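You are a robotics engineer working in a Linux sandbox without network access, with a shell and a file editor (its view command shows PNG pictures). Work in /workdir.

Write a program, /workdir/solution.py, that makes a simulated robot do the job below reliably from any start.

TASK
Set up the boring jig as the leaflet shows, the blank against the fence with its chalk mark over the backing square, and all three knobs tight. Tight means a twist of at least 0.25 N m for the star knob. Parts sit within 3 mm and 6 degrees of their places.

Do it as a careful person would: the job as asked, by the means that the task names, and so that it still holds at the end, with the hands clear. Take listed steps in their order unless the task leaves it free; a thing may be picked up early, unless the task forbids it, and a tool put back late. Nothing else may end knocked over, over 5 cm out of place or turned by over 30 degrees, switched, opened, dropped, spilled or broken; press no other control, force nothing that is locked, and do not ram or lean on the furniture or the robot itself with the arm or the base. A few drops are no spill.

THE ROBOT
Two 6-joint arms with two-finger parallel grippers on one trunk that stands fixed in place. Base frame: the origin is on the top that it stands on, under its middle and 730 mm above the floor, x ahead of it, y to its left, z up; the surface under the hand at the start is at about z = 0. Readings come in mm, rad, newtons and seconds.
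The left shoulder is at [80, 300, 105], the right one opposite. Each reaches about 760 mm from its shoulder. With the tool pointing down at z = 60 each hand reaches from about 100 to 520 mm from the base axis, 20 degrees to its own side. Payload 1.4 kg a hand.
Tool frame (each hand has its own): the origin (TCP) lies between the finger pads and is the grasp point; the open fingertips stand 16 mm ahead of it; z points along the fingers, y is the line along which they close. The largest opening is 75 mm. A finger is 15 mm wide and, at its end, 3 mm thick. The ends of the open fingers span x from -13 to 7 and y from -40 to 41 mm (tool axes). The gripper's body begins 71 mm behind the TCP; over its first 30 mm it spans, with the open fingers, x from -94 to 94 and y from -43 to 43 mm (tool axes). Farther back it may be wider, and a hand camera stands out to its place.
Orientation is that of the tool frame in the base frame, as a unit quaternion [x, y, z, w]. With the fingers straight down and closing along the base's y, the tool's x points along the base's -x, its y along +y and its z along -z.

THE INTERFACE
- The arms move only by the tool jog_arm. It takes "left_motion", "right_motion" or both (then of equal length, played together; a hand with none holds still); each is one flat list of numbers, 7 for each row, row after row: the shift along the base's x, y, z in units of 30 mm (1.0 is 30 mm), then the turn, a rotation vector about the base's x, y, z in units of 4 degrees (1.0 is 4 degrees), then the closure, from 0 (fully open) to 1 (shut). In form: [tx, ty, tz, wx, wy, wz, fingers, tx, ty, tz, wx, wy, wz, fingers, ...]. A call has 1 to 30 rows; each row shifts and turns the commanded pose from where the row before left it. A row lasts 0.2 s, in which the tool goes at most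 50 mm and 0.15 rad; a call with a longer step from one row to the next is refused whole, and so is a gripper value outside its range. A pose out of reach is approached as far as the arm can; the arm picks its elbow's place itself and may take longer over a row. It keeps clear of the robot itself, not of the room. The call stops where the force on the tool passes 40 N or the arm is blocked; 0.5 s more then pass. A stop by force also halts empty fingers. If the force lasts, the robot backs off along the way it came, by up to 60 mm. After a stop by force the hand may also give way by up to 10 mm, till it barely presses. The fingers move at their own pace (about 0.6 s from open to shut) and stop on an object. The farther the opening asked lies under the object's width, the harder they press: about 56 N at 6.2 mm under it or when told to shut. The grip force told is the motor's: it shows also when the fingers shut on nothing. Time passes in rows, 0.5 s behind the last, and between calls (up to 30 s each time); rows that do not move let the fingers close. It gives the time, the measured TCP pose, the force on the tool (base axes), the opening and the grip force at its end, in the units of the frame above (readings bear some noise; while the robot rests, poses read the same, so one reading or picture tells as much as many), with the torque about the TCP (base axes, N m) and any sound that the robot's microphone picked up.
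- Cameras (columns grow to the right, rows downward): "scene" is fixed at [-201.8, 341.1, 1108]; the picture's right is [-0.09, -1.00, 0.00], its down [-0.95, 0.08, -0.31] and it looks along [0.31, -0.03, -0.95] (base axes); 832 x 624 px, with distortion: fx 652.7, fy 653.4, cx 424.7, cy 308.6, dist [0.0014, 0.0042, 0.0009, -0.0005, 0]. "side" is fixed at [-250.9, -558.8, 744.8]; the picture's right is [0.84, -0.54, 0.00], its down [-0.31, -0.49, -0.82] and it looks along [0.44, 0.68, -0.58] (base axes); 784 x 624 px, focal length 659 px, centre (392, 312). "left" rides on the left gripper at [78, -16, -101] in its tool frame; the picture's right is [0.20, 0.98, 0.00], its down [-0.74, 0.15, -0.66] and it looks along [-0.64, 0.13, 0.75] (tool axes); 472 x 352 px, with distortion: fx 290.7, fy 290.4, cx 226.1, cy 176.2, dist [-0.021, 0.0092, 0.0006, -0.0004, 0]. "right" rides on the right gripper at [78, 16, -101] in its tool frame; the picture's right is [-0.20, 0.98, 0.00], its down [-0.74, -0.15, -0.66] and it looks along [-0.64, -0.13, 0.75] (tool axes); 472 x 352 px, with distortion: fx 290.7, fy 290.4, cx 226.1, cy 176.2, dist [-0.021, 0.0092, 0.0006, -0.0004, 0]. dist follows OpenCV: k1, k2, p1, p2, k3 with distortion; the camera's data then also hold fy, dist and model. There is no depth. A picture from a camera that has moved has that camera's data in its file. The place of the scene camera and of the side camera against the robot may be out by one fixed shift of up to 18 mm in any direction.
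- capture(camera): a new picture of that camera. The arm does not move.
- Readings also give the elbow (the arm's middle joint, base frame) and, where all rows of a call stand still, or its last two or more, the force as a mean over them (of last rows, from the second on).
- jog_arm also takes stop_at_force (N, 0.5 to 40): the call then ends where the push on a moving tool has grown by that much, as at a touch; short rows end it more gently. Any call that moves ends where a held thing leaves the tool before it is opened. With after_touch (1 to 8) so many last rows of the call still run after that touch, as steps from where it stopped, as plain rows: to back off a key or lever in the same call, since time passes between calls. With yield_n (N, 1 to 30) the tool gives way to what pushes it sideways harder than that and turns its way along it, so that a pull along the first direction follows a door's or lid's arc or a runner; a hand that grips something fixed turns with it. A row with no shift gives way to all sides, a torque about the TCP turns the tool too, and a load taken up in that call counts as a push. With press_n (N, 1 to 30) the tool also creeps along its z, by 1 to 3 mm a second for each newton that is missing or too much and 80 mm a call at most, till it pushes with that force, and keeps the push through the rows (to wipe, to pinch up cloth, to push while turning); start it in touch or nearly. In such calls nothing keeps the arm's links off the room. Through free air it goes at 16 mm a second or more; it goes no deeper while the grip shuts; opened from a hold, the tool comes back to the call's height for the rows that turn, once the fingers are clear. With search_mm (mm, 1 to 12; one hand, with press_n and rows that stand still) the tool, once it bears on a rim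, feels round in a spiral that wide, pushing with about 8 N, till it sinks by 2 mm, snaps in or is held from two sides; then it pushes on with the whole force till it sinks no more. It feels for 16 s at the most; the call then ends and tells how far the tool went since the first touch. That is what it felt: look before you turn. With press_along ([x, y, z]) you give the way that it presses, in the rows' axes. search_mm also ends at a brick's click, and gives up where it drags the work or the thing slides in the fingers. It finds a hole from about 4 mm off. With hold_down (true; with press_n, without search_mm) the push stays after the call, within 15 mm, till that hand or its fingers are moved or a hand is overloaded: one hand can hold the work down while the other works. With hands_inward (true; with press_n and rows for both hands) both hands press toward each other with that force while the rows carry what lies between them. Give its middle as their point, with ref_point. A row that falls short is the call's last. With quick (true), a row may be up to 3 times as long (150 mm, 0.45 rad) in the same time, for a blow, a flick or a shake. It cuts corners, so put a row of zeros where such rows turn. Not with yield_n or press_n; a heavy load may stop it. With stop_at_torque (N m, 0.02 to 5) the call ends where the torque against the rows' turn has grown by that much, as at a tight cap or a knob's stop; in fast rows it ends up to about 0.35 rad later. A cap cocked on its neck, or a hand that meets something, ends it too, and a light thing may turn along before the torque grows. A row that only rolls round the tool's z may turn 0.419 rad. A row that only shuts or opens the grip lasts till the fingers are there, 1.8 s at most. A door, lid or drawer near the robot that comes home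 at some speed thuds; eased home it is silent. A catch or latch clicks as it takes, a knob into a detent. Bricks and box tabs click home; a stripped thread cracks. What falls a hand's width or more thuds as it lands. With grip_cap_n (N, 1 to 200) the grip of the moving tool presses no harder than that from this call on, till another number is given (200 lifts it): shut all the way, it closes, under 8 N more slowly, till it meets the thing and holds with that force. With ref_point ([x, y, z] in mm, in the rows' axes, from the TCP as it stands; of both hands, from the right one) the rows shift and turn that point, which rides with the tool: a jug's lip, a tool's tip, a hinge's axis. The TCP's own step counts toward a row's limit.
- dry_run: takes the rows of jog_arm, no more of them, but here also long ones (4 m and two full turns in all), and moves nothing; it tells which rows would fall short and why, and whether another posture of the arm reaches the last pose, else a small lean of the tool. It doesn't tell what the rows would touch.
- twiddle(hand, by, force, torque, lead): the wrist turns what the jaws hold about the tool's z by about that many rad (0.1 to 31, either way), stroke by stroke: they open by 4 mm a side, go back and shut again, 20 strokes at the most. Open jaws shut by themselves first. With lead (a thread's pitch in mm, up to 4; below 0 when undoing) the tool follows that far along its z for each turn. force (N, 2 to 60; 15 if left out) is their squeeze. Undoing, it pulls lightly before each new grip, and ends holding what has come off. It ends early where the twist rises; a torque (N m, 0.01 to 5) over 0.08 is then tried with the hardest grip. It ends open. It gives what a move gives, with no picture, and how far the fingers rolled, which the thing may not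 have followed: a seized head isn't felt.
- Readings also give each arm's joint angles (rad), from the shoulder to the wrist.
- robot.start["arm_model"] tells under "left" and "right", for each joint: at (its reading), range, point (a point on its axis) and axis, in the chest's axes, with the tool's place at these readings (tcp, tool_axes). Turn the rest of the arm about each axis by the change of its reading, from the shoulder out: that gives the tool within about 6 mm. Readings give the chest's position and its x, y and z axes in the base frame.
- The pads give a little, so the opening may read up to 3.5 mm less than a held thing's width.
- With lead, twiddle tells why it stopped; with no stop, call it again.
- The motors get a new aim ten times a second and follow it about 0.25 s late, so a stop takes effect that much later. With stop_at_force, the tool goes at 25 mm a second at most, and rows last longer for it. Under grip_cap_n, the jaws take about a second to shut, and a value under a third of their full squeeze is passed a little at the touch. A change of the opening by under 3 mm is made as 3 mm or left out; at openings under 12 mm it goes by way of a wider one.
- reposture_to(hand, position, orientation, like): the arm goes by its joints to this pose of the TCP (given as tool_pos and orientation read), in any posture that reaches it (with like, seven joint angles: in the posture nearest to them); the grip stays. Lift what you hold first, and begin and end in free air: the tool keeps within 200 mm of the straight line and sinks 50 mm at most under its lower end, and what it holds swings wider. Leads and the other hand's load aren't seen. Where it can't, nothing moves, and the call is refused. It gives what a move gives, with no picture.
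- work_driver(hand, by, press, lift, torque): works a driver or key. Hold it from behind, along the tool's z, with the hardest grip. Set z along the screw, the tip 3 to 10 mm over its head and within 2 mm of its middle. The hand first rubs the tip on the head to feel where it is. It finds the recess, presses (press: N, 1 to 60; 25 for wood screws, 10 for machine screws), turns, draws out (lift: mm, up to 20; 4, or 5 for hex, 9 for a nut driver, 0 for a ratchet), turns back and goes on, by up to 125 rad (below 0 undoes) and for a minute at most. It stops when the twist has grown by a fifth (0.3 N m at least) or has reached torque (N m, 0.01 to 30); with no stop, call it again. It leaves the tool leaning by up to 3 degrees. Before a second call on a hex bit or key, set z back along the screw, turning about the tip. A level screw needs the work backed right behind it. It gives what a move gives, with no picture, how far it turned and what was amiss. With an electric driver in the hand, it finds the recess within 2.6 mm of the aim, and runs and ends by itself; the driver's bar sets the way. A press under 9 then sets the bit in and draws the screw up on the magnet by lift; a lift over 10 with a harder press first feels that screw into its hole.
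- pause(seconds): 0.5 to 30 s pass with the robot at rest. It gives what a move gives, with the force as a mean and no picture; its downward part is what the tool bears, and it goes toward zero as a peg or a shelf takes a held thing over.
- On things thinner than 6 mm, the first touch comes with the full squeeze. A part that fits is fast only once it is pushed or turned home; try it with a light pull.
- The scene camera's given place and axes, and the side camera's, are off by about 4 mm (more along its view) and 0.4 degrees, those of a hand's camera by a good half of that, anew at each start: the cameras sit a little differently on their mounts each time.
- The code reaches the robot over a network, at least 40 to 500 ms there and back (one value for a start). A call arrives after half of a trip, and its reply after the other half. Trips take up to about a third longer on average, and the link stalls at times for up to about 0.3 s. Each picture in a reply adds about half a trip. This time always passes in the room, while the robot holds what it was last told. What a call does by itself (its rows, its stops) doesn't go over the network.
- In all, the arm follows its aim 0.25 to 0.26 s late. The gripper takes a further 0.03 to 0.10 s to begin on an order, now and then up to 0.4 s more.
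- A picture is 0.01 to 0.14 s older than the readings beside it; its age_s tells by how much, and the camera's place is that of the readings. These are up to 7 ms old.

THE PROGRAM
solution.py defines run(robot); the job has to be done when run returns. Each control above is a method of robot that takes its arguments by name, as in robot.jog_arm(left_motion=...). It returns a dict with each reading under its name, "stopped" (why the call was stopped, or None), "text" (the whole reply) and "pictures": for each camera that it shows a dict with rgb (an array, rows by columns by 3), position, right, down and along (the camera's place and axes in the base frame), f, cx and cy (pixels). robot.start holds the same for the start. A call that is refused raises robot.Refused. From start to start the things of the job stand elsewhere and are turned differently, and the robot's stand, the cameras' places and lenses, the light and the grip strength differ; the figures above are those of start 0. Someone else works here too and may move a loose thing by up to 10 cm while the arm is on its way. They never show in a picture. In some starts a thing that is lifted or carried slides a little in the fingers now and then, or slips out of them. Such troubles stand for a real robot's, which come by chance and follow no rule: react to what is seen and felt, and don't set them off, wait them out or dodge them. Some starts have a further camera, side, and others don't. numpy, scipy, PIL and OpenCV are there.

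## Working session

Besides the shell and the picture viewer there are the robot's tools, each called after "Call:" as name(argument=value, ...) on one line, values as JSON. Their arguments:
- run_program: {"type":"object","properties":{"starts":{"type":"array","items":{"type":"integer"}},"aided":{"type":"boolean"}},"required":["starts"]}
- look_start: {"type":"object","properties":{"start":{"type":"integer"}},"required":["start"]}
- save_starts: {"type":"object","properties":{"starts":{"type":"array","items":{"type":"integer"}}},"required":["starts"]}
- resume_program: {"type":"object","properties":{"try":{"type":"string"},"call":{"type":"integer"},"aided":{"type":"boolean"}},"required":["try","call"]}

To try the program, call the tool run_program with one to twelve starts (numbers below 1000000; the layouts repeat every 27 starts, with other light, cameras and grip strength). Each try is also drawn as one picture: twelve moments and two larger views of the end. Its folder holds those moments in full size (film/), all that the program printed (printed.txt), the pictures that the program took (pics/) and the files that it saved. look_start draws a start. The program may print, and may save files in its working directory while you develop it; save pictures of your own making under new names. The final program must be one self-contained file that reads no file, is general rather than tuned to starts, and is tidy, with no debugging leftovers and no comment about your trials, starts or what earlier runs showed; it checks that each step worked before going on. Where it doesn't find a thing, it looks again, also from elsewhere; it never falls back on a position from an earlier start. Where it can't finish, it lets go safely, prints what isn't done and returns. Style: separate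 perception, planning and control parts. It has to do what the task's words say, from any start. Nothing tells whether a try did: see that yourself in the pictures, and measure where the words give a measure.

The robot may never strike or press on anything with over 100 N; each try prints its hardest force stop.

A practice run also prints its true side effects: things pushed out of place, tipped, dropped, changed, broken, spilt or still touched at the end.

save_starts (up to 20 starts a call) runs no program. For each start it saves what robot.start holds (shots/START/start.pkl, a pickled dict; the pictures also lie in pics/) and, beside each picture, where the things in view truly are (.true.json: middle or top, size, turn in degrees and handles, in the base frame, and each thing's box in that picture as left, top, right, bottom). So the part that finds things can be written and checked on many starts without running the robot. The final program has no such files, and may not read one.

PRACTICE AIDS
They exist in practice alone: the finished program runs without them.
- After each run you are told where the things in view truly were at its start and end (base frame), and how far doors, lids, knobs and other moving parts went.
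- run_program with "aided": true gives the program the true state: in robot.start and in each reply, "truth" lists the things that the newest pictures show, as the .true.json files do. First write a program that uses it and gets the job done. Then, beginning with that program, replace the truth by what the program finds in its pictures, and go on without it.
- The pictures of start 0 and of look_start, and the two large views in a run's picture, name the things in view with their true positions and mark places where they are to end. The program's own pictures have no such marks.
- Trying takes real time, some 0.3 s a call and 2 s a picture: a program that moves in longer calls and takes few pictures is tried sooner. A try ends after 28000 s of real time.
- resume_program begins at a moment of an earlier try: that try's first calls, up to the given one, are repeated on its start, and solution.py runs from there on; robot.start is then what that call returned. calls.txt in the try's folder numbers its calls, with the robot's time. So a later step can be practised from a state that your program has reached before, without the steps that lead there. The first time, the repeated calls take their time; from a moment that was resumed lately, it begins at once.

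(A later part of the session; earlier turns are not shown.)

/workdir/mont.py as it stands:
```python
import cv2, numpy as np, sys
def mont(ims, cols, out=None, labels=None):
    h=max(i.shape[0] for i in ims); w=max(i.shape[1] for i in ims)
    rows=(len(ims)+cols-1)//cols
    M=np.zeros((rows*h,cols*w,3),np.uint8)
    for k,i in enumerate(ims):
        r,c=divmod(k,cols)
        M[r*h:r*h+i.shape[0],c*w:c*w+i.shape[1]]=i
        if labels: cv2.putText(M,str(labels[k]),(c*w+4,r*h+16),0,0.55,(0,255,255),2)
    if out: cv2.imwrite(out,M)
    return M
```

```bash
cd /workdir && cat src/8_planning.py | tail -n +331
```

```text
        while len(chosen) < min(count, len(poses)):
            chosen.append(np.linalg.norm(scaled[:, None] - scaled[chosen], axis=2).min(1).argmax())
        order = chosen[:1]
        while len(order) < len(chosen):
            order.append(min(set(chosen) - set(order), key=lambda i: np.abs(poses[i] - poses[order[-1]]).sum()))
        return list(poses[order])

    # ---- grasps

    def stance(self, arm, tool, rise):
        """The joints at a pose and above it, and a cost for being near their limits; None if out of reach."""
        low = arm.model.joints_for(tool)
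        high = None if low is None else arm.model.joints_for(shifted(tool, UP * rise))
        if high is None:
            return None
        room = min(joint_room(low), joint_room(high))
        return None if room < 0.03 else (low, high, 4 * max(0.2 - room, 0) + 1.5 * max(0.7 - low[2], 0))

    def dislike(self, tool):
        """The cost of a tool pose for leaning and for being like one at which something went wrong."""
        return 2 * (1 + tool[2, 2]) + 2 * sum(distance(tool, T) < 20 and np.trace(tool[:3, :3].T @ T[:3, :3]) > 2.75
                                              for T in self.shunned)

    def turning_range(self, arm, tool, centre):
        """The widest span of turns about the upright through a point that the tool can make, as (from, to)."""
        solids = self.obstacles() + GUARDED

        def possible(angle):
            stance = self.stance(arm, swung(tool, centre, angle), 8)
            return stance is not None and self.clearance(arm, stance[0], KNOB_OPENING, solids, other_arm=False) > 3

        def limit(sign):
            return [0., *itertools.takewhile(possible, sign * np.arange(24) * 10 * DEG)][-1]

        return limit(-1), limit(1)

    def wrench(self, knob):
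        """(arm, grasp, span of turns): the way to grip a knob on its stud that gives the longest strokes, or None."""
        options = []
        for arm, grasp in itertools.product(self.arms, GRASPS[KNOB]):
            tool = knob.T @ grasp.T
            stance = self.stance(arm, tool, 26) if grasp.width < 40 and grasp.cost < 1 else None
            if stance:
                cost = 3 * grasp.cost + self.dislike(tool) + (0 if arm.model.calibrated else 2)
                options.append((cost + stance[2] + 0.2 * abs(arm.sign * stance[0][5] + 1.6), cost, arm, grasp))
        best = (np.inf, None)
        for _, cost, arm, grasp in sorted(options, key=lambda option: option[0]):
            if cost < best[0] - 0.5:
                low, high = self.turning_range(arm, knob.T @ grasp.T, knob.T[:3, 3])
                cost += 4 - (high - low + 0.02) // (60 * DEG)
                best = (cost, (arm, grasp, (low, high))) if high - low > 65 * DEG and cost < best[0] else best
        return best[1]

    def placing(self, arm, goal, step):
        """The joints at a goal and the cost of putting a thing there; None if that cannot be done."""
        upright = from_above(goal, 15 if step.kind is KNOB and step.touch else 56)
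        stance = upright and self.stance(arm, goal, step.touch + LOOK_RISE)
        if not stance:
            return None
        overhang = max(self.world.base.solids()[0].gap(np.r_[apply(goal, (-60, 0, 20))[:2], 20]) + 20, 0)
        return stance[0], stance[2] + overhang / 50 + self.dislike(goal) + (0 if arm.model.calibrated else 3)

    def put_room(self, arm, grasp, step, stop, solids):
        """The room round the hand on its way down to a stop and onward from there; negative if out of reach."""
        stances = [self.stance(arm, self.world.base.T @ nudged(stop, nudge) @ grasp.T, step.touch + LOOK_RISE)
                   for nudge in (offset(), *step.onward)]
        if not all(stances):
            return -1.
        return min(self.clearance(arm, q, grasp.width + RELEASE, solids, other_arm=False)
                   for stance in stances for q in stance[:2])

    def transfer(self, thing, steps, suits=lambda plan: True):
        """The best plan to take a thing to a stop of one of the steps with a single grasp, or None."""
        if not steps:
            return None
        base, kind = self.world.base, thing.kind
        near = self.obstacles()
        far = self.obstacles(thing, base) + [solid.moved(base.T) for solid in steps[0].ground]
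        stops = [(step, nudged(seat, nudge), min(rank, 1)) for step in steps for seat in alike_poses(kind, step.seat)
                 for rank, nudge in enumerate(step.stops)]
        targets = base.T @ np.array([stop for _, stop, _ in stops])
        options, placings = [], {}
        for arm, grasp in itertools.product(self.arms, GRASPS[kind]):
            tool = thing.T @ grasp.T
            pick = from_above(tool) and self.stance(arm, tool, pick_rise(thing, tool))
            if not pick:
                continue
            cost, goals = grasp.cost + pick[2] + self.dislike(tool), targets @ grasp.T
            for i in np.flatnonzero((goals[:, 2, 2] < -0.5) & (np.abs(goals[:, 2, 1]) < 0.4)):
                (step, stop, rank), goal = stops[i], goals[i]
                key = (arm.sign, (np.round(goal[:3], 2) + 0).tobytes())
                if key not in placings:
                    placings[key] = self.placing(arm, goal, step)
                if placings[key]:
                    q, awkward = placings[key]
                    options.append((cost + awkward + rank + 0.1 * abs(pick[0][5] - q[5]), arm, grasp, pick, key, step, stop))
        best, rooms, allowed = None, {}, {}
        for cost, arm, grasp, pick, key, step, stop in sorted(options, key=lambda option: option[0]):
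            if best and cost > best.cost - 0.2:
                break
            if (arm, grasp) not in rooms:
                rooms[arm, grasp] = self.pick_room(arm, grasp, pick, near)
            room, opening = rooms[arm, grasp]
            if room < 0.8:
                continue
            if key not in rooms:
                rooms[key] = self.put_room(arm, grasp, step, stop, far)
            plan = Plan(arm, grasp, opening, step, stop, cost + max(6 - room, 0) / 2 + max(4 - rooms[key], 0) / 2, thing.T)
            if rooms[key] >= 0.8 and (best is None or plan.cost < best.cost) and suits(plan):
                if (arm, grasp) not in allowed:
                    allowed[arm, grasp] = self.guard_allows(arm, pick, opening)
                best = plan if allowed[arm, grasp] else best
        return best

    def way_back(self, plan):
        """A plan that lays the held thing down again: a small one on the base, else where it came from."""
        arm, base, thing = plan.arm, self.world.base.T, plan.arm.load
        origin = inverse(base) @ plan.origin
        options = [(np.inf, Step(thing.kind, origin, 0, leeway=5), origin)]
        for step in self.stopovers(thing) if thing.kind.shape.radius < 40 else ():
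            for stop in alike_poses(thing.kind, step.seat):
                placing = self.placing(arm, base @ stop @ plan.grasp.T, step)
                if placing:
                    options.append((placing[1] + 0.3 * np.abs(placing[0] - arm.joints).sum(), step, stop))
        for cost, step, stop in sorted(options, key=lambda option: option[0]):
            if cost == np.inf or self.put_room(arm, plan.grasp, step, stop, self.obstacles()) > 0.8:
                return replace(plan, step=step, stop=stop)

    def next_move(self, thing, step):
        """The plan that seats a thing, or else one that lays it where a better grasp can follow; None if neither."""
        direct = self.transfer(thing, [step])
        if direct and direct.cost < 7:
            return direct
        onward, start = {}, thing.T

        def leads_on(plan):
            if plan.step not in onward:
                thing.T = self.world.base.T @ plan.step.seat
                onward[plan.step] = self.transfer(thing, [step])
                if not onward[plan.step] and plan.step.seat[2, 2] < 0.99:
                    onward[plan.step] = self.transfer(thing, self.stopovers(thing))
                thing.T = start
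            return onward[plan.step] is not None and (not direct or onward[plan.step].cost < direct.cost - 2)

        for R, height in thing.kind.rests:
            if R[2, 2] > start[2, 2] - 0.2:  # it never ends less upright than it is
                plan = self.transfer(thing, self.stopovers(thing, R, height), leads_on)
                if plan or direct:
                    return plan or direct
        return None

    def pick_room(self, arm, grasp, stance, solids):
        """The room round the fingers at a grasp, with the opening that leaves the most."""
        return max((min(self.clearance(arm, q, opening, solids, floor=-3, other_arm=False) for q in stance[:2]), opening)
                   for opening in (grasp.width + 15, grasp.width + 9))

    def guard_allows(self, arm, stance, opening):
        """Whether the robot's own guard lets the hand come down to a stance."""
        low, high = stance[:2]
        room = self.clearance(arm, low, opening, GUARDED + MAST, floor=-100, other_arm=False)
        return room > 20 or (room > -12 and arm.may_reach(high, low, opening))

    def stopovers(self, thing, R=np.eye(3), height=None):
        """Steps that put a thing down on the free front of the base between two grasps, upright or in another rest."""
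        kind, base, upright = thing.kind, self.world.base, R[2, 2] > 0.99
        others = [solid for solid in self.world.solids(thing, base) + base.solids()[1:] if solid.high[2] > BASE_HEIGHT + 3]
        yaws = range(0, 360 // (kind.folds or 360) if upright else 360, 30)
        seats = [pose(rot_z(yaw * DEG) @ R, (*spot, height or kind.rests[0][1])) for spot in ((-85, -48), (103, -48))
                 for yaw in yaws]
        stops = [offset()]
        if kind is KNOB and upright and thing.T[2, 2] < 0.8:  # set down a little aslant, a knob rights itself
            stops += [np.r_[20 * DEG * way, 0, 0, 0, 2.7] for way in circle(1, sides=12)]
        return [Step(kind, seat, 0, stops=stops, leeway=5) for seat in seats
                if all(solid.gap(apply(base.T @ seat, kind.points)).min() > 6 for solid in others)]

    # ---- pushes

    def push(self, thing, shift, leans=(0,), asides=(0,)):
        """How shut fingers can push a thing by a level shift, or None."""
        toward, points = unit(shift), apply(thing.T, thing.kind.points)
        across, fingers = np.cross(UP, toward), finger_points(0)
        floor, top = points[:, 2].min(), points[:, 2].max()
        own, solids = thing.solids(), self.obstacles(thing)
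        options = []
        for arm, yaw, lean, aside in itertools.product(self.arms, np.arange(0, 360, 15) * DEG, leans, asides):
            out = unit(np.r_[thing.T[:2, 3] - shoulder(arm.sign)[:2], 0])
            R = turn(np.cross(out, UP) * lean * DEG) @ rot_z(np.arctan2(toward[1], toward[0]) + yaw) @ TOOL_DOWN
            tips = fingers @ R.T
            lift = floor + min(7.5, 0.35 * (top - floor)) - tips[:, 2].min()
            tips = tips[tips[:, 2] + lift < top]
            lead = tips[tips @ toward > (tips @ toward).max() - 0.5].mean(0)
            middle = np.r_[(thing.T[:3, 3] + aside * across - lead)[:2], lift]
            back = next(back for back in itertools.count(1.)
                        if min(solid.gap(tips + middle - back * toward).min() for solid in own) > 0)
            start = pose(R, middle - (back + PUSH_GAP) * toward)
            stances = [self.stance(arm, shifted(start, way), PUSH_RISE) for way in (0, shift + 12 * toward)]
            if all(stances) and (yaw - np.pi + 0.1) ** 2 > 0.5:  # the fingers' backs slope, so they would ride up
                cost = (stances[0][2] + abs(aside) / 10 + abs(lean) / 20 + abs(np.cos(yaw)) + self.dislike(start)
                        + (0 if arm.model.calibrated else 3))
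                options.append((cost, Push(arm, start, shift), stances))
        best = (np.inf, None)
        for cost, push, stances in sorted(options, key=lambda option: option[0]):
            if cost < best[0]:
                room = min(self.clearance(push.arm, q, 0, solids, floor=-10, other_arm=False)
                           for stance in stances for q in stance[:2])
                cost += max(7 - room, 0)
                if room > 3 and cost < best[0] and self.guard_allows(push.arm, stances[0], 0):
                    best = (cost, push)
        return best[1]

    def haul(self, thing):
        """A push that brings a thing which no grasp reaches out into the open, or None."""
        points = apply(thing.T, thing.kind.points)
        level = points[:, 2].min() + 2
        others = [solid for solid in self.world.solids(thing) if solid.high[2] > level + 2]
        tall = STAND + self.world.walls + [solid for solid in others if solid.high[2] > 120]

        def gap(solids, shift):
            return min(solid.gap(points + shift).min() for solid in solids)

        def ease_at(shift):
            reach = min(np.linalg.norm((thing.T[:3, 3] + shift - shoulder(arm.sign))[:2]) for arm in self.arms)
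            return min(gap(tall, shift), 110) + min(gap(others, shift), 25) - max(reach - 400, 0) + min(reach - 200, 0)

        options = []
        for heading, length in itertools.product(range(0, 360, 30), (40, 70)):
            shift = rot_z(yaw_of(thing.T) + heading * DEG) @ (length, 0, 0)
            ends = thing.T[:3, 3] + shift + np.array([(0, 0, 0), *raised(circle(15, sides=4), 0)])
            stays_up = all(abs(self.world.floors(end)[0] - self.world.floors(thing.T[:3, 3])[0]) < 1 for end in ends)
            need = min(gap(others + tall, 0), 10) - 1
            if stays_up and ends[0, 0] > 0 and all(gap(others + tall, shift * k / 5) > need for k in range(1, 6)):
                options.append((ease_at(shift) - ease_at(np.zeros(3)) - (8 if heading % 90 else 0), shift))
        for gain, shift in sorted(options, key=lambda option: -option[0]):
            push = self.push(thing, shift, (0, 15, -15, 30)) if gain > 8 else None
            if push:
                return push
        return None
```

```bash
cd /workdir && cat src/3_things.py src/2_robot.py; cat t_v.py fn.sh m.py
```

```text
# ======================================================================================
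# Models: the jig and its parts
# ======================================================================================

def line_edges(a, b, spacing=1.5):
    """Samples (point, direction) along a straight edge."""
    a, b = np.asarray(a, float), np.asarray(b, float)
    count = max(1, round(np.linalg.norm(b - a) / spacing))
    along = (np.arange(count)[:, None] + 0.5) / count
    return np.hstack([a + along * (b - a), np.tile(unit(b - a), (count, 1))])


def loop_edges(outline, z):
    points = raised(outline, z)
    return np.vstack([line_edges(a, b) for a, b in zip(points, np.roll(points, -1, 0))])


class Shape:
    """A rigid shape: prisms along z, with marks on them whose edges show in a picture."""

    def __init__(self, prisms, marks=(), solids=None):
        self.prisms = prisms
        self.solids = solids or [Solid.prism(*prism) for prism in prisms]
        rims = [loop_edges(outline, z) for outline, *heights in prisms for z in heights]
        self.fixed_edges = np.vstack(rims + list(marks))
        self.corners = np.vstack([solid.corners for solid in self.solids] or [self.fixed_edges[:, :3]])
        self.radius = np.linalg.norm(self.corners, axis=1).max()

    def edges(self, eye):
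        """Edge samples for an eye given in the shape's frame, with the upright edges of its contour."""
        found = [self.fixed_edges]
        for outline, bottom, top in self.prisms:
            sides, sight = np.roll(outline, -1, 0) - outline, eye[:2] - outline
            facing = sides[:, 1] * sight[:, 0] > sides[:, 0] * sight[:, 1]
            shown = np.ones(4, bool) if len(outline) == 4 else facing != np.roll(facing, 1)
            found += [line_edges((*p, bottom), (*p, top)) for p in outline[shown]]
        return np.vstack(found)


def block(length, width, height, marks=()):
    return Shape([(rectangle(length, width), -height / 2, height / 2)], marks)


def bore(radius, height, at=(0, 0)):
    return [loop_edges(circle(radius, at), z) for z in (-height / 2, height / 2)]


def washer():
    """Its side mirrors the surroundings, so only the edges of its top count."""
    return Shape([], [loop_edges(circle(r), 1.5) for r in (12.1, 4.35)], [Solid.prism(circle(12), -1.5, 1.5)])


def star_knob():
    angles = np.arange(60) * 6 * DEG
    lobes = np.abs(np.cos(3 * angles)) ** 2.14
    outline = np.c_[np.cos(angles), np.sin(angles)] * (15 + 6 * lobes)[:, None]
    arms = [outline[(np.r_[-3:4, 27:34] + 10 * k) % 60] for k in range(3)]
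    hub = (circle(10), -12, 0)
    solids = [Solid.prism(part, 0, 12) for part in arms + [circle(15)]] + [Solid.prism(*hub)]
    return Shape([(outline, 0, 12), hub], bore(4.2, 24) + bore(6.1, 24), solids)


BASE_HEIGHT, BASE_FEET = 38, 2
POCKET, HEEL_POCKET, CLAMP_STUD = (-30, 10), (35, -69), (35, -35)
FENCE_STUDS = ((-115, 53.4), (115, 53.4))
INNER_HOLES, OUTER_HOLES = ((-70.7, 10), (80.7, 10)), ((-105, 10), (115, 10))
STUD_TOPS = {FENCE_STUDS[0]: 40, FENCE_STUDS[1]: 40, CLAMP_STUD: 43}
MARK_OFFSET = -35.9
FINGER_NOTCHES = [Solid.box(xs, ys, (-BASE_HEIGHT, top)) for xs, ys, top in (
    ((-150, 150), (-90, 90), -12), ((-150, -43), (-90, 90), 0), ((-17, 150), (-90, 90), 0),
    ((-43, -17), (-90, -33), 0), ((-43, -17), (53, 90), 0))]


def jig_base(outline=True):
    """The base, or only its studs and recesses; its frame lies on its top, with the fence's side toward +y."""
    a, b, c = 25.6, 13, 43
    half = np.array([(-a, -a), (-b, -a), (-b, -c), (b, -c), (b, -a), (a, -a)])
    recesses = [np.vstack([half, -half]) + POCKET, rectangle(37.3, 25.4, HEEL_POCKET)]
    recesses += [circle(5.8, hole) for hole in INNER_HOLES + OUTER_HOLES]
    studs = [(circle(4, stud, 16), 0, top) for stud, top in STUD_TOPS.items()]
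    slab = [(rectangle(300, 180), BASE_FEET - BASE_HEIGHT, 0)] if outline else []
    return Shape(slab + studs, [loop_edges(r, 0) for r in recesses])


@dataclass(eq=False)
class Kind:
    """A kind of thing.

    colour: warmth, tint and lightness (see log_colour), each less that of the bench top.
    folds: how many turns about z leave it looking the same (0 for a round thing).
    rests: its usual resting poses on a flat top, as (rotation, height of its origin).
    """
    name: str
    shape: Shape
    colour: tuple
    folds: int
    rests: list = field(default_factory=list)

    def __post_init__(self):
        self.rests = [(R, -(self.shape.corners @ R[2]).min()) for R in [np.eye(3)] + self.rests]
        self.points = np.vstack([solid.surface(8) for solid in self.shape.solids if self.shape.radius < 145]
                                or [self.shape.corners])


BASE = Kind("base", jig_base(), (.29, -.09, .12), 1)
BASE_DETAILS = jig_base(outline=False)
SQUARE = Kind("backing square", block(50, 50, 12), (.46, -.06, -.17), 4)
FENCE = Kind("fence", block(280, 40, 30, bore(4.5, 30, (-115, 0)) + bore(4.5, 30, (115, 0))), (.45, -.05, .03), 2)
WASHER = Kind("washer", washer(), (-.11, .045, -.1), 0)
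KNOB = Kind("star knob", star_knob(), (0, .04, -1.15), 6, [rot_x(50 * DEG), rot_x(90 * DEG), rot_x(180 * DEG)])
PIN = Kind("stop pin", Shape([(circle(10), -2, 18), (circle(5), -18, -2)]), (-.8, .1, -.4), 0,
           [rot_x(90 * DEG), rot_x(180 * DEG)])
HEEL = Kind("heel block", block(36, 24, 26), (.21, -.07, .25), 2)
BLANK = Kind("blank", block(130, 46, 22, [loop_edges(circle(r, (MARK_OFFSET, 0), 36), 11) for r in (17.9, 20.1)]),
             (.27, .11, -.55), 1)
BAR = Kind("clamp bar", block(94, 28, 14, bore(4.5, 14)), (.85, .8, -.68), 2)
BOARD = Kind("knob board", block(160, 124, 15), (.23, .01, -.65), 2)
HOLDER = Kind("pin holder", block(90, 40, 20), (.24, .02, -.5), 2)
LEAFLET = Kind("leaflet", block(420, 300, 2, [loop_edges(rectangle(114, 68, (126, -105)), 1)]), (-.05, .01, .35), 1,
               [rot_x(60 * DEG)])
LEAFLET_FOOT, BOARD_TOP, COLLAR_TOP = 7, 15, 23
# About the base's middle: the walls behind and to the left, and the next workplace with its own leaflet.
SURROUNDS = [Solid.box((470, 770), (-1500, 1500), (0, 1500)), Solid.box((-1000, 1500), (535, 835), (0, 1500)),
             Solid.box((-50, 470), (-1500, -464), (0, 42)), Solid.box((235, 470), (-1500, -585), (0, 280))]


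@dataclass(eq=False)
class Thing:
    """A thing in the room. Once it is fitted to the jig, seat is its pose in the base's frame."""
    kind: Kind
    T: np.ndarray
    merit: float = 1.
    seat: np.ndarray = None
    attempts: int = 0

    def solids(self):
        return [solid.moved(self.T) for solid in self.kind.shape.solids]


class World:
    """What is known of the bench."""

    def __init__(self):
        self.base = None
        self.things = []
        self.walls = []

    def set_base(self, T):
        if self.base is None:
            self.base = Thing(BASE, T)
            self.things.append(self.base)
            self.walls = [solid.moved(pose(at=(*T[:2, 3], 0))) for solid in SURROUNDS]
        self.base.T = T
        for thing in self.things:
            if thing.seat is not None:
                thing.T = T @ thing.seat

    def loose(self, kind):
        return [thing for thing in self.things if thing.kind is kind and thing.seat is None]

    def forget(self, thing):
        if thing in self.things:
            self.things.remove(thing)

    def forget_within(self, thing):
        """Forgets the smaller loose things that were thought to be where this one is."""
        if thing in self.things and thing.kind is not HOLDER and thing.merit > 0.8:
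            self.things = [other for other in self.things if other.seat is not None
                           or other.kind.shape.radius >= thing.kind.shape.radius
                           or thing.solids()[0].gap(other.T[:3, 3]) > -2]

    def solids(self, *left_out):
        return [solid for thing in self.things if thing not in left_out for solid in thing.solids()]

    def jig(self):
        """The base and the parts that are on it."""
        return [thing for thing in self.things if thing is self.base or thing.seat is not None]

    def fitted(self):
        """The solids of the parts that are on the jig."""
        return [solid for thing in self.things if thing.seat is not None for solid in thing.solids()]

    def floors(self, point, reach=0):
        """The heights of the flat tops at or near a point, from the highest down to the bench."""
        tops = []
        for thing in self.things:
            if thing.kind in (BASE, BOARD) or (thing.kind in (FENCE, BLANK) and thing.seat is not None):
                slab = thing.solids()[0]
                if slab.gap(np.r_[point[:2], (slab.low + slab.high)[2] / 2]) < reach:
                    tops.append(BOARD_TOP if thing.kind is BOARD else BASE_HEIGHT + 2 * (
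                        0 if thing is self.base else thing.kind.rests[0][1]))
        return sorted(tops, reverse=True) + [0]
# ======================================================================================
# Models: the robot
# ======================================================================================

SIDES = {"left": 1, "right": -1}
JOINT_LOW = np.array([-2.583, -1.535, 0.035, -1.535, 0.035, -2.059])
JOINT_HIGH = np.array([3.019, 2.059, 3.054, 1.535, 3.106, 2.059])
UPPER_ARM, FOREARM, WRIST, FLANGE = 264, np.array([-60, 0, 245]), 74, np.array([44, 0, 166.3])
FULL_OPENING = 75.0
TOOL_DOWN = np.diag([-1., 1., -1.])


def shoulder(sign):
    return np.array([60., 300. * sign, 105.])


def link_frames(q, sign):
    """The frames of an arm's six links and, last, of its tool."""
    steps = (pose(rot_z(-sign * q[0]), shoulder(sign)), pose(rot_y(q[1]), (20, 0, 0)),
             pose(rot_y(q[2]), (0, 0, UPPER_ARM)), pose(rot_y(q[3]), FOREARM),
             pose(rot_x(-sign * (q[4] - np.pi / 2)), (0, 0, WRIST)), pose(rot_z(-sign * q[5])),
             pose(at=FLANGE))
    return list(itertools.accumulate(steps, np.matmul))


def position_slopes(q, sign):
    """How the tool's position changes with each joint angle, as a 3 x 6 matrix."""
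    at = link_frames(q, sign)[6][:3, 3]
    return np.array([(link_frames(q + 1e-5 * step, sign)[6][:3, 3] - at) / 1e-5 for step in np.eye(6)]).T


def solve_joints(T, sign):
    """The joint angles that put the tool at T with the elbow up, or None."""
    R = T[:3, :3]
    wrist = T[:3, 3] - R @ FLANGE - shoulder(sign)
    swing = np.arctan2(wrist[1], wrist[0])
    local = rot_z(-swing) @ R
    pitch = np.arctan2(local[0, 2], local[2, 2]) % (2 * np.pi)
    lean = -np.arcsin(np.clip(local[1, 2], -1, 1))
    rest = rot_x(-lean) @ rot_y(-pitch) @ local
    out = np.hypot(wrist[0], wrist[1]) - 20 - WRIST * np.sin(pitch)
    height = wrist[2] - WRIST * np.cos(pitch)
    forearm = np.hypot(FOREARM[0], FOREARM[2])
    cosine = (out ** 2 + height ** 2 - UPPER_ARM ** 2 - forearm ** 2) / (2 * UPPER_ARM * forearm)
    if abs(cosine) >= 1:
        return None
    bend = np.arccos(cosine)
    lift = np.arctan2(out, height) - np.arctan2(forearm * np.sin(bend), UPPER_ARM + forearm * cosine)
    elbow = bend + np.arctan2(-FOREARM[0], FOREARM[2])
    roll = np.arctan2(rest[1, 0], rest[0, 0])
    return np.array([-sign * swing, lift, elbow, pitch - lift - elbow, np.pi / 2 - sign * lean, -sign * roll])


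def joint_room(q):
    """How far the joints are from their nearest limit."""
    return -1. if q is None else min((q - JOINT_LOW).min(), (JOINT_HIGH - q).min())


def finger_section(z, back, thick_front, thick_back):
    return [(7, 0, z), (7, thick_front, z), (back, 0, z), (back, thick_back, z)]


FINGER_SECTIONS = (finger_section(16.4, -5.6, 2.7, 2.2), finger_section(-11.2, -28.5, 7.5, 3.5),
                   finger_section(-50.7, -63, 24, 8), finger_section(-72, -85, 24, 10))
FINGER_PIECES = {
    side: [Solid(np.array(a + b) * (1, side, 1)) for a, b in zip(FINGER_SECTIONS, FINGER_SECTIONS[1:])]
    for side in (1, -1)}
FINGER_POINTS = np.vstack([piece.surface(step) for piece, step in zip(FINGER_PIECES[1], (4, 7, 12))])
PALM = Solid.box((-94, 9), (-62, 62), (-101, -66))
PALM_POINTS = PALM.surface(20)


def finger_solids(opening):
    return [piece.moved(pose(at=(0, side * opening / 2, 0))) for side in (1, -1) for piece in FINGER_PIECES[side]]


def finger_points(opening):
    points = FINGER_POINTS + (0, opening / 2, 0)
    return np.vstack([points, points * (1, -1, 1)])


def balls(a, b, radius):
    count = int(np.linalg.norm(np.subtract(b, a)) / (0.7 * radius)) + 2
    return np.c_[np.linspace(a, b, count), np.full(count, radius)]


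def link_balls(sign):
    """Balls (x, y, z, radius) that cover the links and the hand's camera, by the index of their frame."""
    camera = (88, -16 * sign, -120)
    return {1: balls((0, 0, 60), (0, 0, UPPER_ARM), 42),
            2: np.vstack([balls((0, 0, 0), (-60, 0, 50), 55), balls((-60, 0, 70), FOREARM, 42)]),
            3: balls((0, 0, 40), (-55, 0, 70), 48),
            6: np.vstack([balls((-44, 0, -166), (-44, 0, -115), 40), balls(camera, camera, 26),
                          balls(camera, (-20, 0, -130), 14)])}


LINK_BALLS = {sign: link_balls(sign) for sign in SIDES.values()}


def arm_balls(frames, sign):
    """The balls of an arm whose links lie at the given frames."""
    return np.vstack([np.c_[apply(frames[i], b[:, :3]), b[:, 3]] for i, b in LINK_BALLS[sign].items()])


MAST = [Solid.prism(circle(53, sides=12), 0, 60), Solid.prism(circle(42, sides=12), 60, 115),
        Solid(np.vstack([raised(circle(26, (-5, 0), 8), 115), raised(circle(26, (-162, 0), 8), 556)])),
        Solid.prism(circle(26, (-162, 0), 8), 556, 700), Solid.box((-165, -85), (-68, 68), (640, 735))]
STAND = MAST + [solid for sign in SIDES.values() for solid in (
    Solid.prism(circle(45, shoulder(sign)[:2], 12), 0, 150), Solid.prism(rectangle(76, 204, shoulder(sign)[:2]), 0, 8))]
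# About here the robot's own guard stops a hand that nears the foot of an arm.
GUARDED = [solid for sign in SIDES.values() for solid in (
    Solid.prism(circle(55, shoulder(sign)[:2], 12), 0, 150), Solid.prism(rectangle(76, 224, shoulder(sign)[:2]), 0, 60))]
from sol import *
import pickle, glob
def loadv(f):
    T, focal, centre, lens, bc, png, hid, Ts = pickle.load(open(f,'rb'))
    v = View(dict(rgb=cv2.imdecode(png,1), f=focal[0], fy=focal[1], cx=centre[0], cy=centre[1], dist=lens), T)
    v.hidden = cv2.imdecode(hid,0); v.bench_colour = bc
    return v, Ts
def state(f):
    import sol
    return sol._U(open(f,'rb')).load()
f () 
{ 
    awk -F/ -v a=$2 -v b=$3 '$1+0>=a && $1+0<=b' runs/$1/log.txt | grep -v 'travel\|settle' | cut -c1-${4:-150}
}
import sys,glob,cv2
from mont import mont
# m.py cols scale run:call ...
cols=int(sys.argv[1]); sc=float(sys.argv[2]); ims=[];lab=[]
for a in sys.argv[3:]:
    r,c=a.split(':')
    for k in c.split(','):
        for f in sorted(glob.glob('runs/%s/o_%04d_*.jpg'%(r,int(k))))[:1]:
            im=cv2.imread(f); s=sc*708/im.shape[1]; ims.append(cv2.resize(im,(int(708*sc),int(528*sc)),interpolation=cv2.INTER_AREA)); lab.append(r[4:]+' '+f.split('/o_')[1][:-4])
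mont(ims,cols,'v/a.png',lab)
```

```bash
cd /workdir && . fn.sh; grep -n "TROUBLE" runs/023_start109/log.txt runs/023_start121/log.txt runs/023_start113/log.txt | cut -c1-140; ls runs/023_start109/*study.pkl runs/023_start121/*study.pkl | tr '\n' ' '; grep -n "examine fence" runs/023_start109/log.txt runs/023_start121/log.txt runs/023_start113/log.txt | cut -c1-160; cat dev_tail.py
```

```text
runs/023_start109/log.txt:122:103/250 TROUBLE the fence has moved
runs/023_start109/log.txt:132:107/260 TROUBLE the fence has moved
runs/023_start109/log.txt:146:114/290 TROUBLE the fence has moved
runs/023_start109/log.txt:159:120/317 TROUBLE the fence has moved
runs/023_start109/log.txt:170:126/340 TROUBLE the fence has moved
runs/023_start109/log.txt:184:133/370 TROUBLE the fence has moved
runs/023_start109/log.txt:197:139/398 TROUBLE the fence has moved
runs/023_start121/log.txt:133:115/257 TROUBLE the fence has moved
runs/023_start121/log.txt:143:119/270 TROUBLE the fence is not under the hand
runs/023_start121/log.txt:156:127/302 TROUBLE the fence has moved
runs/023_start121/log.txt:169:135/337 TROUBLE the fence is not under the hand
runs/023_start121/log.txt:183:141/362 TROUBLE the fence has moved
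runs/023_start121/log.txt:195:147/384 TROUBLE the fence has moved
runs/023_start121/log.txt:207:153/412 TROUBLE the fence has moved
runs/023_start113/log.txt:113:93/182 TROUBLE the fingers met something on their way down
runs/023_start113/log.txt:239:239/475 TROUBLE the fence does not go into its place
runs/023_start113/log.txt:247:245/493 TROUBLE the fence has moved
runs/023_start113/log.txt:256:251/519 TROUBLE the fence has moved
runs/023_start109/v_0042_study.pkl runs/023_start109/v_0044_study.pkl runs/023_start109/v_0101_study.pkl runs/023_start109/v_0103_study.pkl runs/023_start109/v_0105_study.pkl runs/023_start109/v_0107_study.pkl runs/023_start109/v_0110_study.pkl runs/023_start109/v_0114_study.pkl runs/023_start109/v_0118_study.pkl runs/023_start109/v_0120_study.pkl runs/023_start109/v_0122_study.pkl runs/023_start109/v_0126_study.pkl runs/023_start109/v_0129_study.pkl runs/023_start109/v_0133_study.pkl runs/023_start109/v_0137_study.pkl runs/023_start109/v_0139_study.pkl runs/023_start121/v_0043_study.pkl runs/023_start121/v_0073_study.pkl runs/023_start121/v_0088_study.pkl runs/023_start121/v_0090_study.pkl runs/023_start121/v_0113_study.pkl runs/023_start121/v_0115_study.pkl runs/023_start121/v_0117_study.pkl runs/023_start121/v_0119_study.pkl runs/023_start121/v_0123_study.pkl runs/023_start121/v_0127_study.pkl runs/023_start121/v_0131_study.pkl runs/023_start121/v_0135_study.pkl runs/023_start121/v_0139_study.pkl runs/023_start121/v_0141_study.pkl runs/023_start121/v_0143_study.pkl runs/023_start121/v_0147_study.pkl runs/023_start121/v_0151_study.pkl runs/023_start121/v_0153_study.pkl runs/023_start109/log.txt:116:101/246   examine fence [0.91 0.68 0.74 0.9  0.67 0.74] [-1.38 -1.81 -2.14  0.02  0.13 -0.02]
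runs/023_start109/log.txt:119:103/250   examine fence [0.7  0.58 0.87 0.54 0.74 0.89] [ 1.21 30.25 -0.7  -0.03 -0.06  0.15]
runs/023_start109/log.txt:124:105/254   examine fence [0.65 0.5  0.7  0.55 0.55 0.73] [ 0.82 -1.34 -0.03 -0.03  0.07 -0.14]
runs/023_start109/log.txt:129:107/260   examine fence [0.72 0.5  0.83 0.42 0.58 0.86] [ 2.04 42.22  0.16  0.05 -0.07  0.17]
runs/023_start109/log.txt:135:110/274   examine fence [0.74 0.46 0.65 0.72 0.48 0.66] [ 2.16 11.36 -0.76  0.02 -0.06 -0.2 ]
runs/023_start109/log.txt:142:114/290   examine fence [0.56 0.33 0.72 0.25 0.36 0.76] [ 1.81 55.13  0.95  0.04  0.13  0.37]
runs/023_start109/log.txt:149:118/307   examine fence [0.49 0.38 0.53 0.35 0.27 0.5 ] [ 0.9  -2.45 -1.29  0.02 -0.02 -0.57]
runs/023_start109/log.txt:155:120/317   examine fence [0.62 0.61 0.39 0.23 0.56 0.37] [ -3.27 -53.7    1.24  -0.09  -0.03  -0.07]
runs/023_start109/log.txt:161:122/324   examine fence [1.29 0.75 0.7  1.18 0.78 0.69] [ -3.61 -49.33   0.86   0.    -0.02  -0.09]
runs/023_start109/log.txt:167:126/340   examine fence [0.6  0.45 0.82 0.36 0.52 0.85] [ 1.3  39.58 -0.62  0.03  0.11  0.73]
runs/023_start109/log.txt:173:129/354   examine fence [0.74 0.47 0.64 0.74 0.48 0.65] [ 2.25 10.4  -1.2  -0.01 -0.16 -0.5 ]
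runs/023_start109/log.txt:180:133/370   examine fence [0.59 0.34 0.72 0.32 0.42 0.76] [ 2.77 53.61  0.43  0.05  0.03  0.46]
runs/023_start109/log.txt:187:137/388   examine fence [0.45 0.35 0.52 0.33 0.26 0.5 ] [ 0.84 -3.68 -0.77  0.02 -0.03 -0.39]
runs/023_start109/log.txt:193:139/398   examine fence [0.68 0.61 0.43 0.29 0.58 0.4 ] [ -3.65 -56.85   0.51  -0.07   0.01  -0.1 ]
runs/023_start121/log.txt:125:113/251   examine fence [1.1  0.69 0.8  1.08 0.84 0.83] [-5.31 18.82 -2.64 -0.02  0.02  0.06]
runs/023_start121/log.txt:130:115/257   examine fence [0.64 0.55 0.81 0.43 0.61 0.81] [-8.26 33.53 -0.91  0.02  0.02 -0.01]
runs/023_start121/log.txt:135:117/263   examine fence [1.46 0.85 0.83 1.21 0.88 0.83] [-9.8  46.22  0.88  0.02  0.02  0.  ]
runs/023_start121/log.txt:141:119/270   examine fence [0.29 0.43 0.66 0.2  0.15 0.63] [-0.25 -0.26 -1.01 -0.02 -0.01 -0.18]
runs/023_start121/log.txt:142:119/270   examine fence [0.29 0.43 0.66 0.25 0.16 0.61] [-0.25 -0.26 -1.01 -0.02 -0.01 -0.18]
runs/023_start121/log.txt:146:123/285   examine fence [0.67 0.51 0.5  0.48 0.52 0.36] [ 10.39 -47.82  -1.51   0.    -0.09  -0.62]
runs/023_start121/log.txt:152:127/302   examine fence [0.57 0.48 0.77 0.36 0.54 0.77] [-7.97 34.31  0.64  0.    0.08  0.54]
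runs/023_start121/log.txt:159:131/319   examine fence [0.95 0.56 0.66 0.88 0.57 0.67] [-11.58  53.12  -0.46   0.05  -0.07  -0.28]
runs/023_start121/log.txt:167:135/337   examine fence [0.15 0.16 0.5  0.12 0.31 0.4 ] [-14.67  46.19   2.23  -0.08   0.04   2.67]
runs/023_start121/log.txt:168:135/337   examine fence [0.12 0.31 0.4  0.18 0.18 0.39] [-1.02  3.16  0.05 -0.02 -0.    0.06]
runs/023_start121/log.txt:172:139/353   examine fence [0.51 0.37 0.52 0.16 0.14 0.47] [ 0.43 -2.33 -0.94  0.    0.02 -0.24]
runs/023_start121/log.txt:179:141/362   examine fence [0.55 0.52 0.4  0.19 0.49 0.37] [ 13.99 -63.75   0.41  -0.05   0.06   0.09]
runs/023_start121/log.txt:185:143/369   examine fence [1.   0.59 0.65 0.79 0.62 0.49] [ 11.45 -47.95   0.07  -0.02  -0.1   -0.11]
runs/023_start121/log.txt:191:147/384   examine fence [0.84 0.49 0.79 0.41 0.59 0.8 ] [-14.56  61.04   1.02  -0.02   0.08   0.63]
runs/023_start121/log.txt:198:151/401   examine fence [0.92 0.57 0.67 0.9  0.52 0.66] [ 0.45  3.81 -1.28  0.04 -0.08 -0.4 ]
runs/023_start121/log.txt:204:153/412   examine fence [1.07 0.62 0.81 0.41 0.62 0.75] [ 13.46 -66.26   0.73   0.05   0.1   -0.12]
runs/023_start113/log.txt:149:137/267   examine fence [1.02 0.6  0.77 0.91 0.73 0.83] [-2.76 35.83 -2.14 -0.03  0.14  0.24]
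runs/023_start113/log.txt:153:139/271   examine fence [0.45 0.56 0.79 0.17 0.12 0.65] [-1.76  9.06 -2.37 -0.    0.01 -0.11]
runs/023_start113/log.txt:242:243/489   examine fence [1.41 0.82 0.87 1.17 0.77 0.85] [  3.72 -43.18   1.61   0.02  -0.22  -0.85]
runs/023_start113/log.txt:245:245/493   examine fence [0.6  0.57 0.81 0.48 0.71 0.83] [  1.7  -28.42  -0.29   0.07   0.1    0.13]
runs/023_start113/log.txt:250:248/506   examine fence [1.2  0.7  0.86 1.1  0.64 0.74] [-2.28 27.24 -3.03 -0.07 -0.05  0.44]
runs/023_start113/log.txt:254:251/519   examine fence [0.59 0.56 0.81 0.47 0.7  0.83] [  1.51 -28.42   2.79   0.08   0.05  -0.5 ]
runs/023_start113/log.txt:259:254/532   examine fence [1.2  0.7  0.86 1.1  0.64 0.73] [-2.01 28.79 -3.13 -0.08 -0.05  0.63]
runs/023_start113/log.txt:263:257/545   examine fence [0.44 0.65 0.83 0.43 0.64 0.83] [ 1.5   1.29  3.41  0.05  0.21 -0.48]
import sys, pickle, io, time, base64, zlib, os
np.set_printoptions(linewidth=200, suppress=True, precision=2)
_LOG = []; _REC = []; SKIP = (); LIMIT = 2400
def log(*a):
    if not _REC and "LOUD" not in os.environ: return
    if not _LOG: _LOG.append(open('log.txt', 'w'))
    print('%d/%.0f' % (_REC[0].n, _REC[0].t) if _REC else '', *[round(float(x), 2) if isinstance(x, (float, np.floating)) else x for x in a], file=_LOG[0], flush=True)
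def show(T): return np.r_[T[:3, 3], np.degrees(turn_of(T[:3, :3]))]
def keep(name, *data):
    if _REC: pickle.dump(data, open(name + '.pkl', 'wb'))
def overlay(view, things, zoom=1.5, others=()):
    im = cv2.resize(view.rgb[..., ::-1], None, fx=zoom, fy=zoom, interpolation=cv2.INTER_CUBIC)
    for c in cv2.findContours(view.hidden.astype(np.uint8), cv2.RETR_LIST, cv2.CHAIN_APPROX_SIMPLE)[0]:
        cv2.polylines(im, [(c * zoom).astype(np.int32)], True, (255, 128, 0), 1)
    for k, (shape, T) in enumerate(things):
        uv = visible_edges(view, shape, T, others)[1]
        for p in uv: cv2.circle(im, tuple(np.round(((p + .5) * zoom - .5) * 16).astype(int).tolist()), 10, ((0, 255, 0), (0, 0, 255))[k % 2], -1, cv2.LINE_AA, 4)
    return im
def snap(view, name, things, others=()):
    if _REC:
        cv2.imwrite('o_%04d_%s.jpg' % (_REC[0].n, name), overlay(view, things, 1.5, others))
        pickle.dump((view.T, view.focal, view.centre, view.lens, view.bench_colour, cv2.imencode('.png', view.rgb)[1], cv2.imencode('.png', view.hidden)[1], [T for _, T in things]), open('v_%04d_%s.pkl' % (_REC[0].n, name), 'wb'))
class Rec:
    def __init__(s, robot, n=0): s._r = robot; s.n = n; s.t = 0; s.start = robot.start; s.Refused = robot.Refused; _REC[:] = [s]
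    def __getattr__(s, k):
        f = getattr(s._r, k)
        def g(**a):
            if s.t > LIMIT: raise SystemExit
            r = f(**a); s.n += 1; s.t = r.get('time', s.t); return r
        return g
class _P(pickle.Pickler):
    def persistent_id(s, o):
        if isinstance(o, Rec): return 'robot'
        if isinstance(o, Kind): return 'kind ' + o.name
        if isinstance(o, type) and globals().get(o.__name__) is o and o.__module__ == Kind.__module__: return 'class ' + o.__name__
class _U(pickle.Unpickler):
    def persistent_load(s, i):
        if i == 'robot': return _REC[0] if _REC else None
        if i[:5] == 'class': return globals()[i[6:]]
        return next(k for k in list(globals().values()) if isinstance(k, Kind) and k.name == i[5:])
_DONE = [0]
def checkpoint(hands, **extra):
    if not _REC: return
    _DONE[0] = extra.setdefault('done', _DONE[0])
    for a in hands.arms: a.reply = {k: v for k, v in a.reply.items() if k != 'pictures'}
    with open('state_%04d.pkl' % _REC[0].n, 'wb') as f: _P(f).dump(dict(hands=hands, n=_REC[0].n, **extra))
def restore(robot, blob):
    Rec(robot); d = _U(io.BytesIO(zlib.decompress(base64.b64decode(blob)))).load(); _REC[0].n = d['n']
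    job = Job.__new__(Job); h = job.hands = d['hands']; job.world, job.eyes, job.planner = h.world, h.eyes, h.planner
    job.parts = {}; job.steps = leaflet_steps(); job.done = _DONE[0] = d['done']
    return job, d
_run = run
def run(robot):
    try:
        if 'STATE' in globals():
            job, d = restore(robot, STATE)
            return experiment(job, d) if 'experiment' in globals() else job.work()
        _run(Rec(robot))
    except SystemExit: log('exit')
    except Exception:
        import traceback; log(traceback.format_exc()); print(traceback.format_exc()[-300:])
```

```bash
cd /workdir && python3 m.py 3 0.62 023_start109:101,103,107,114,120,122 023_start121:113,115,119
```

```text
(no output)
```

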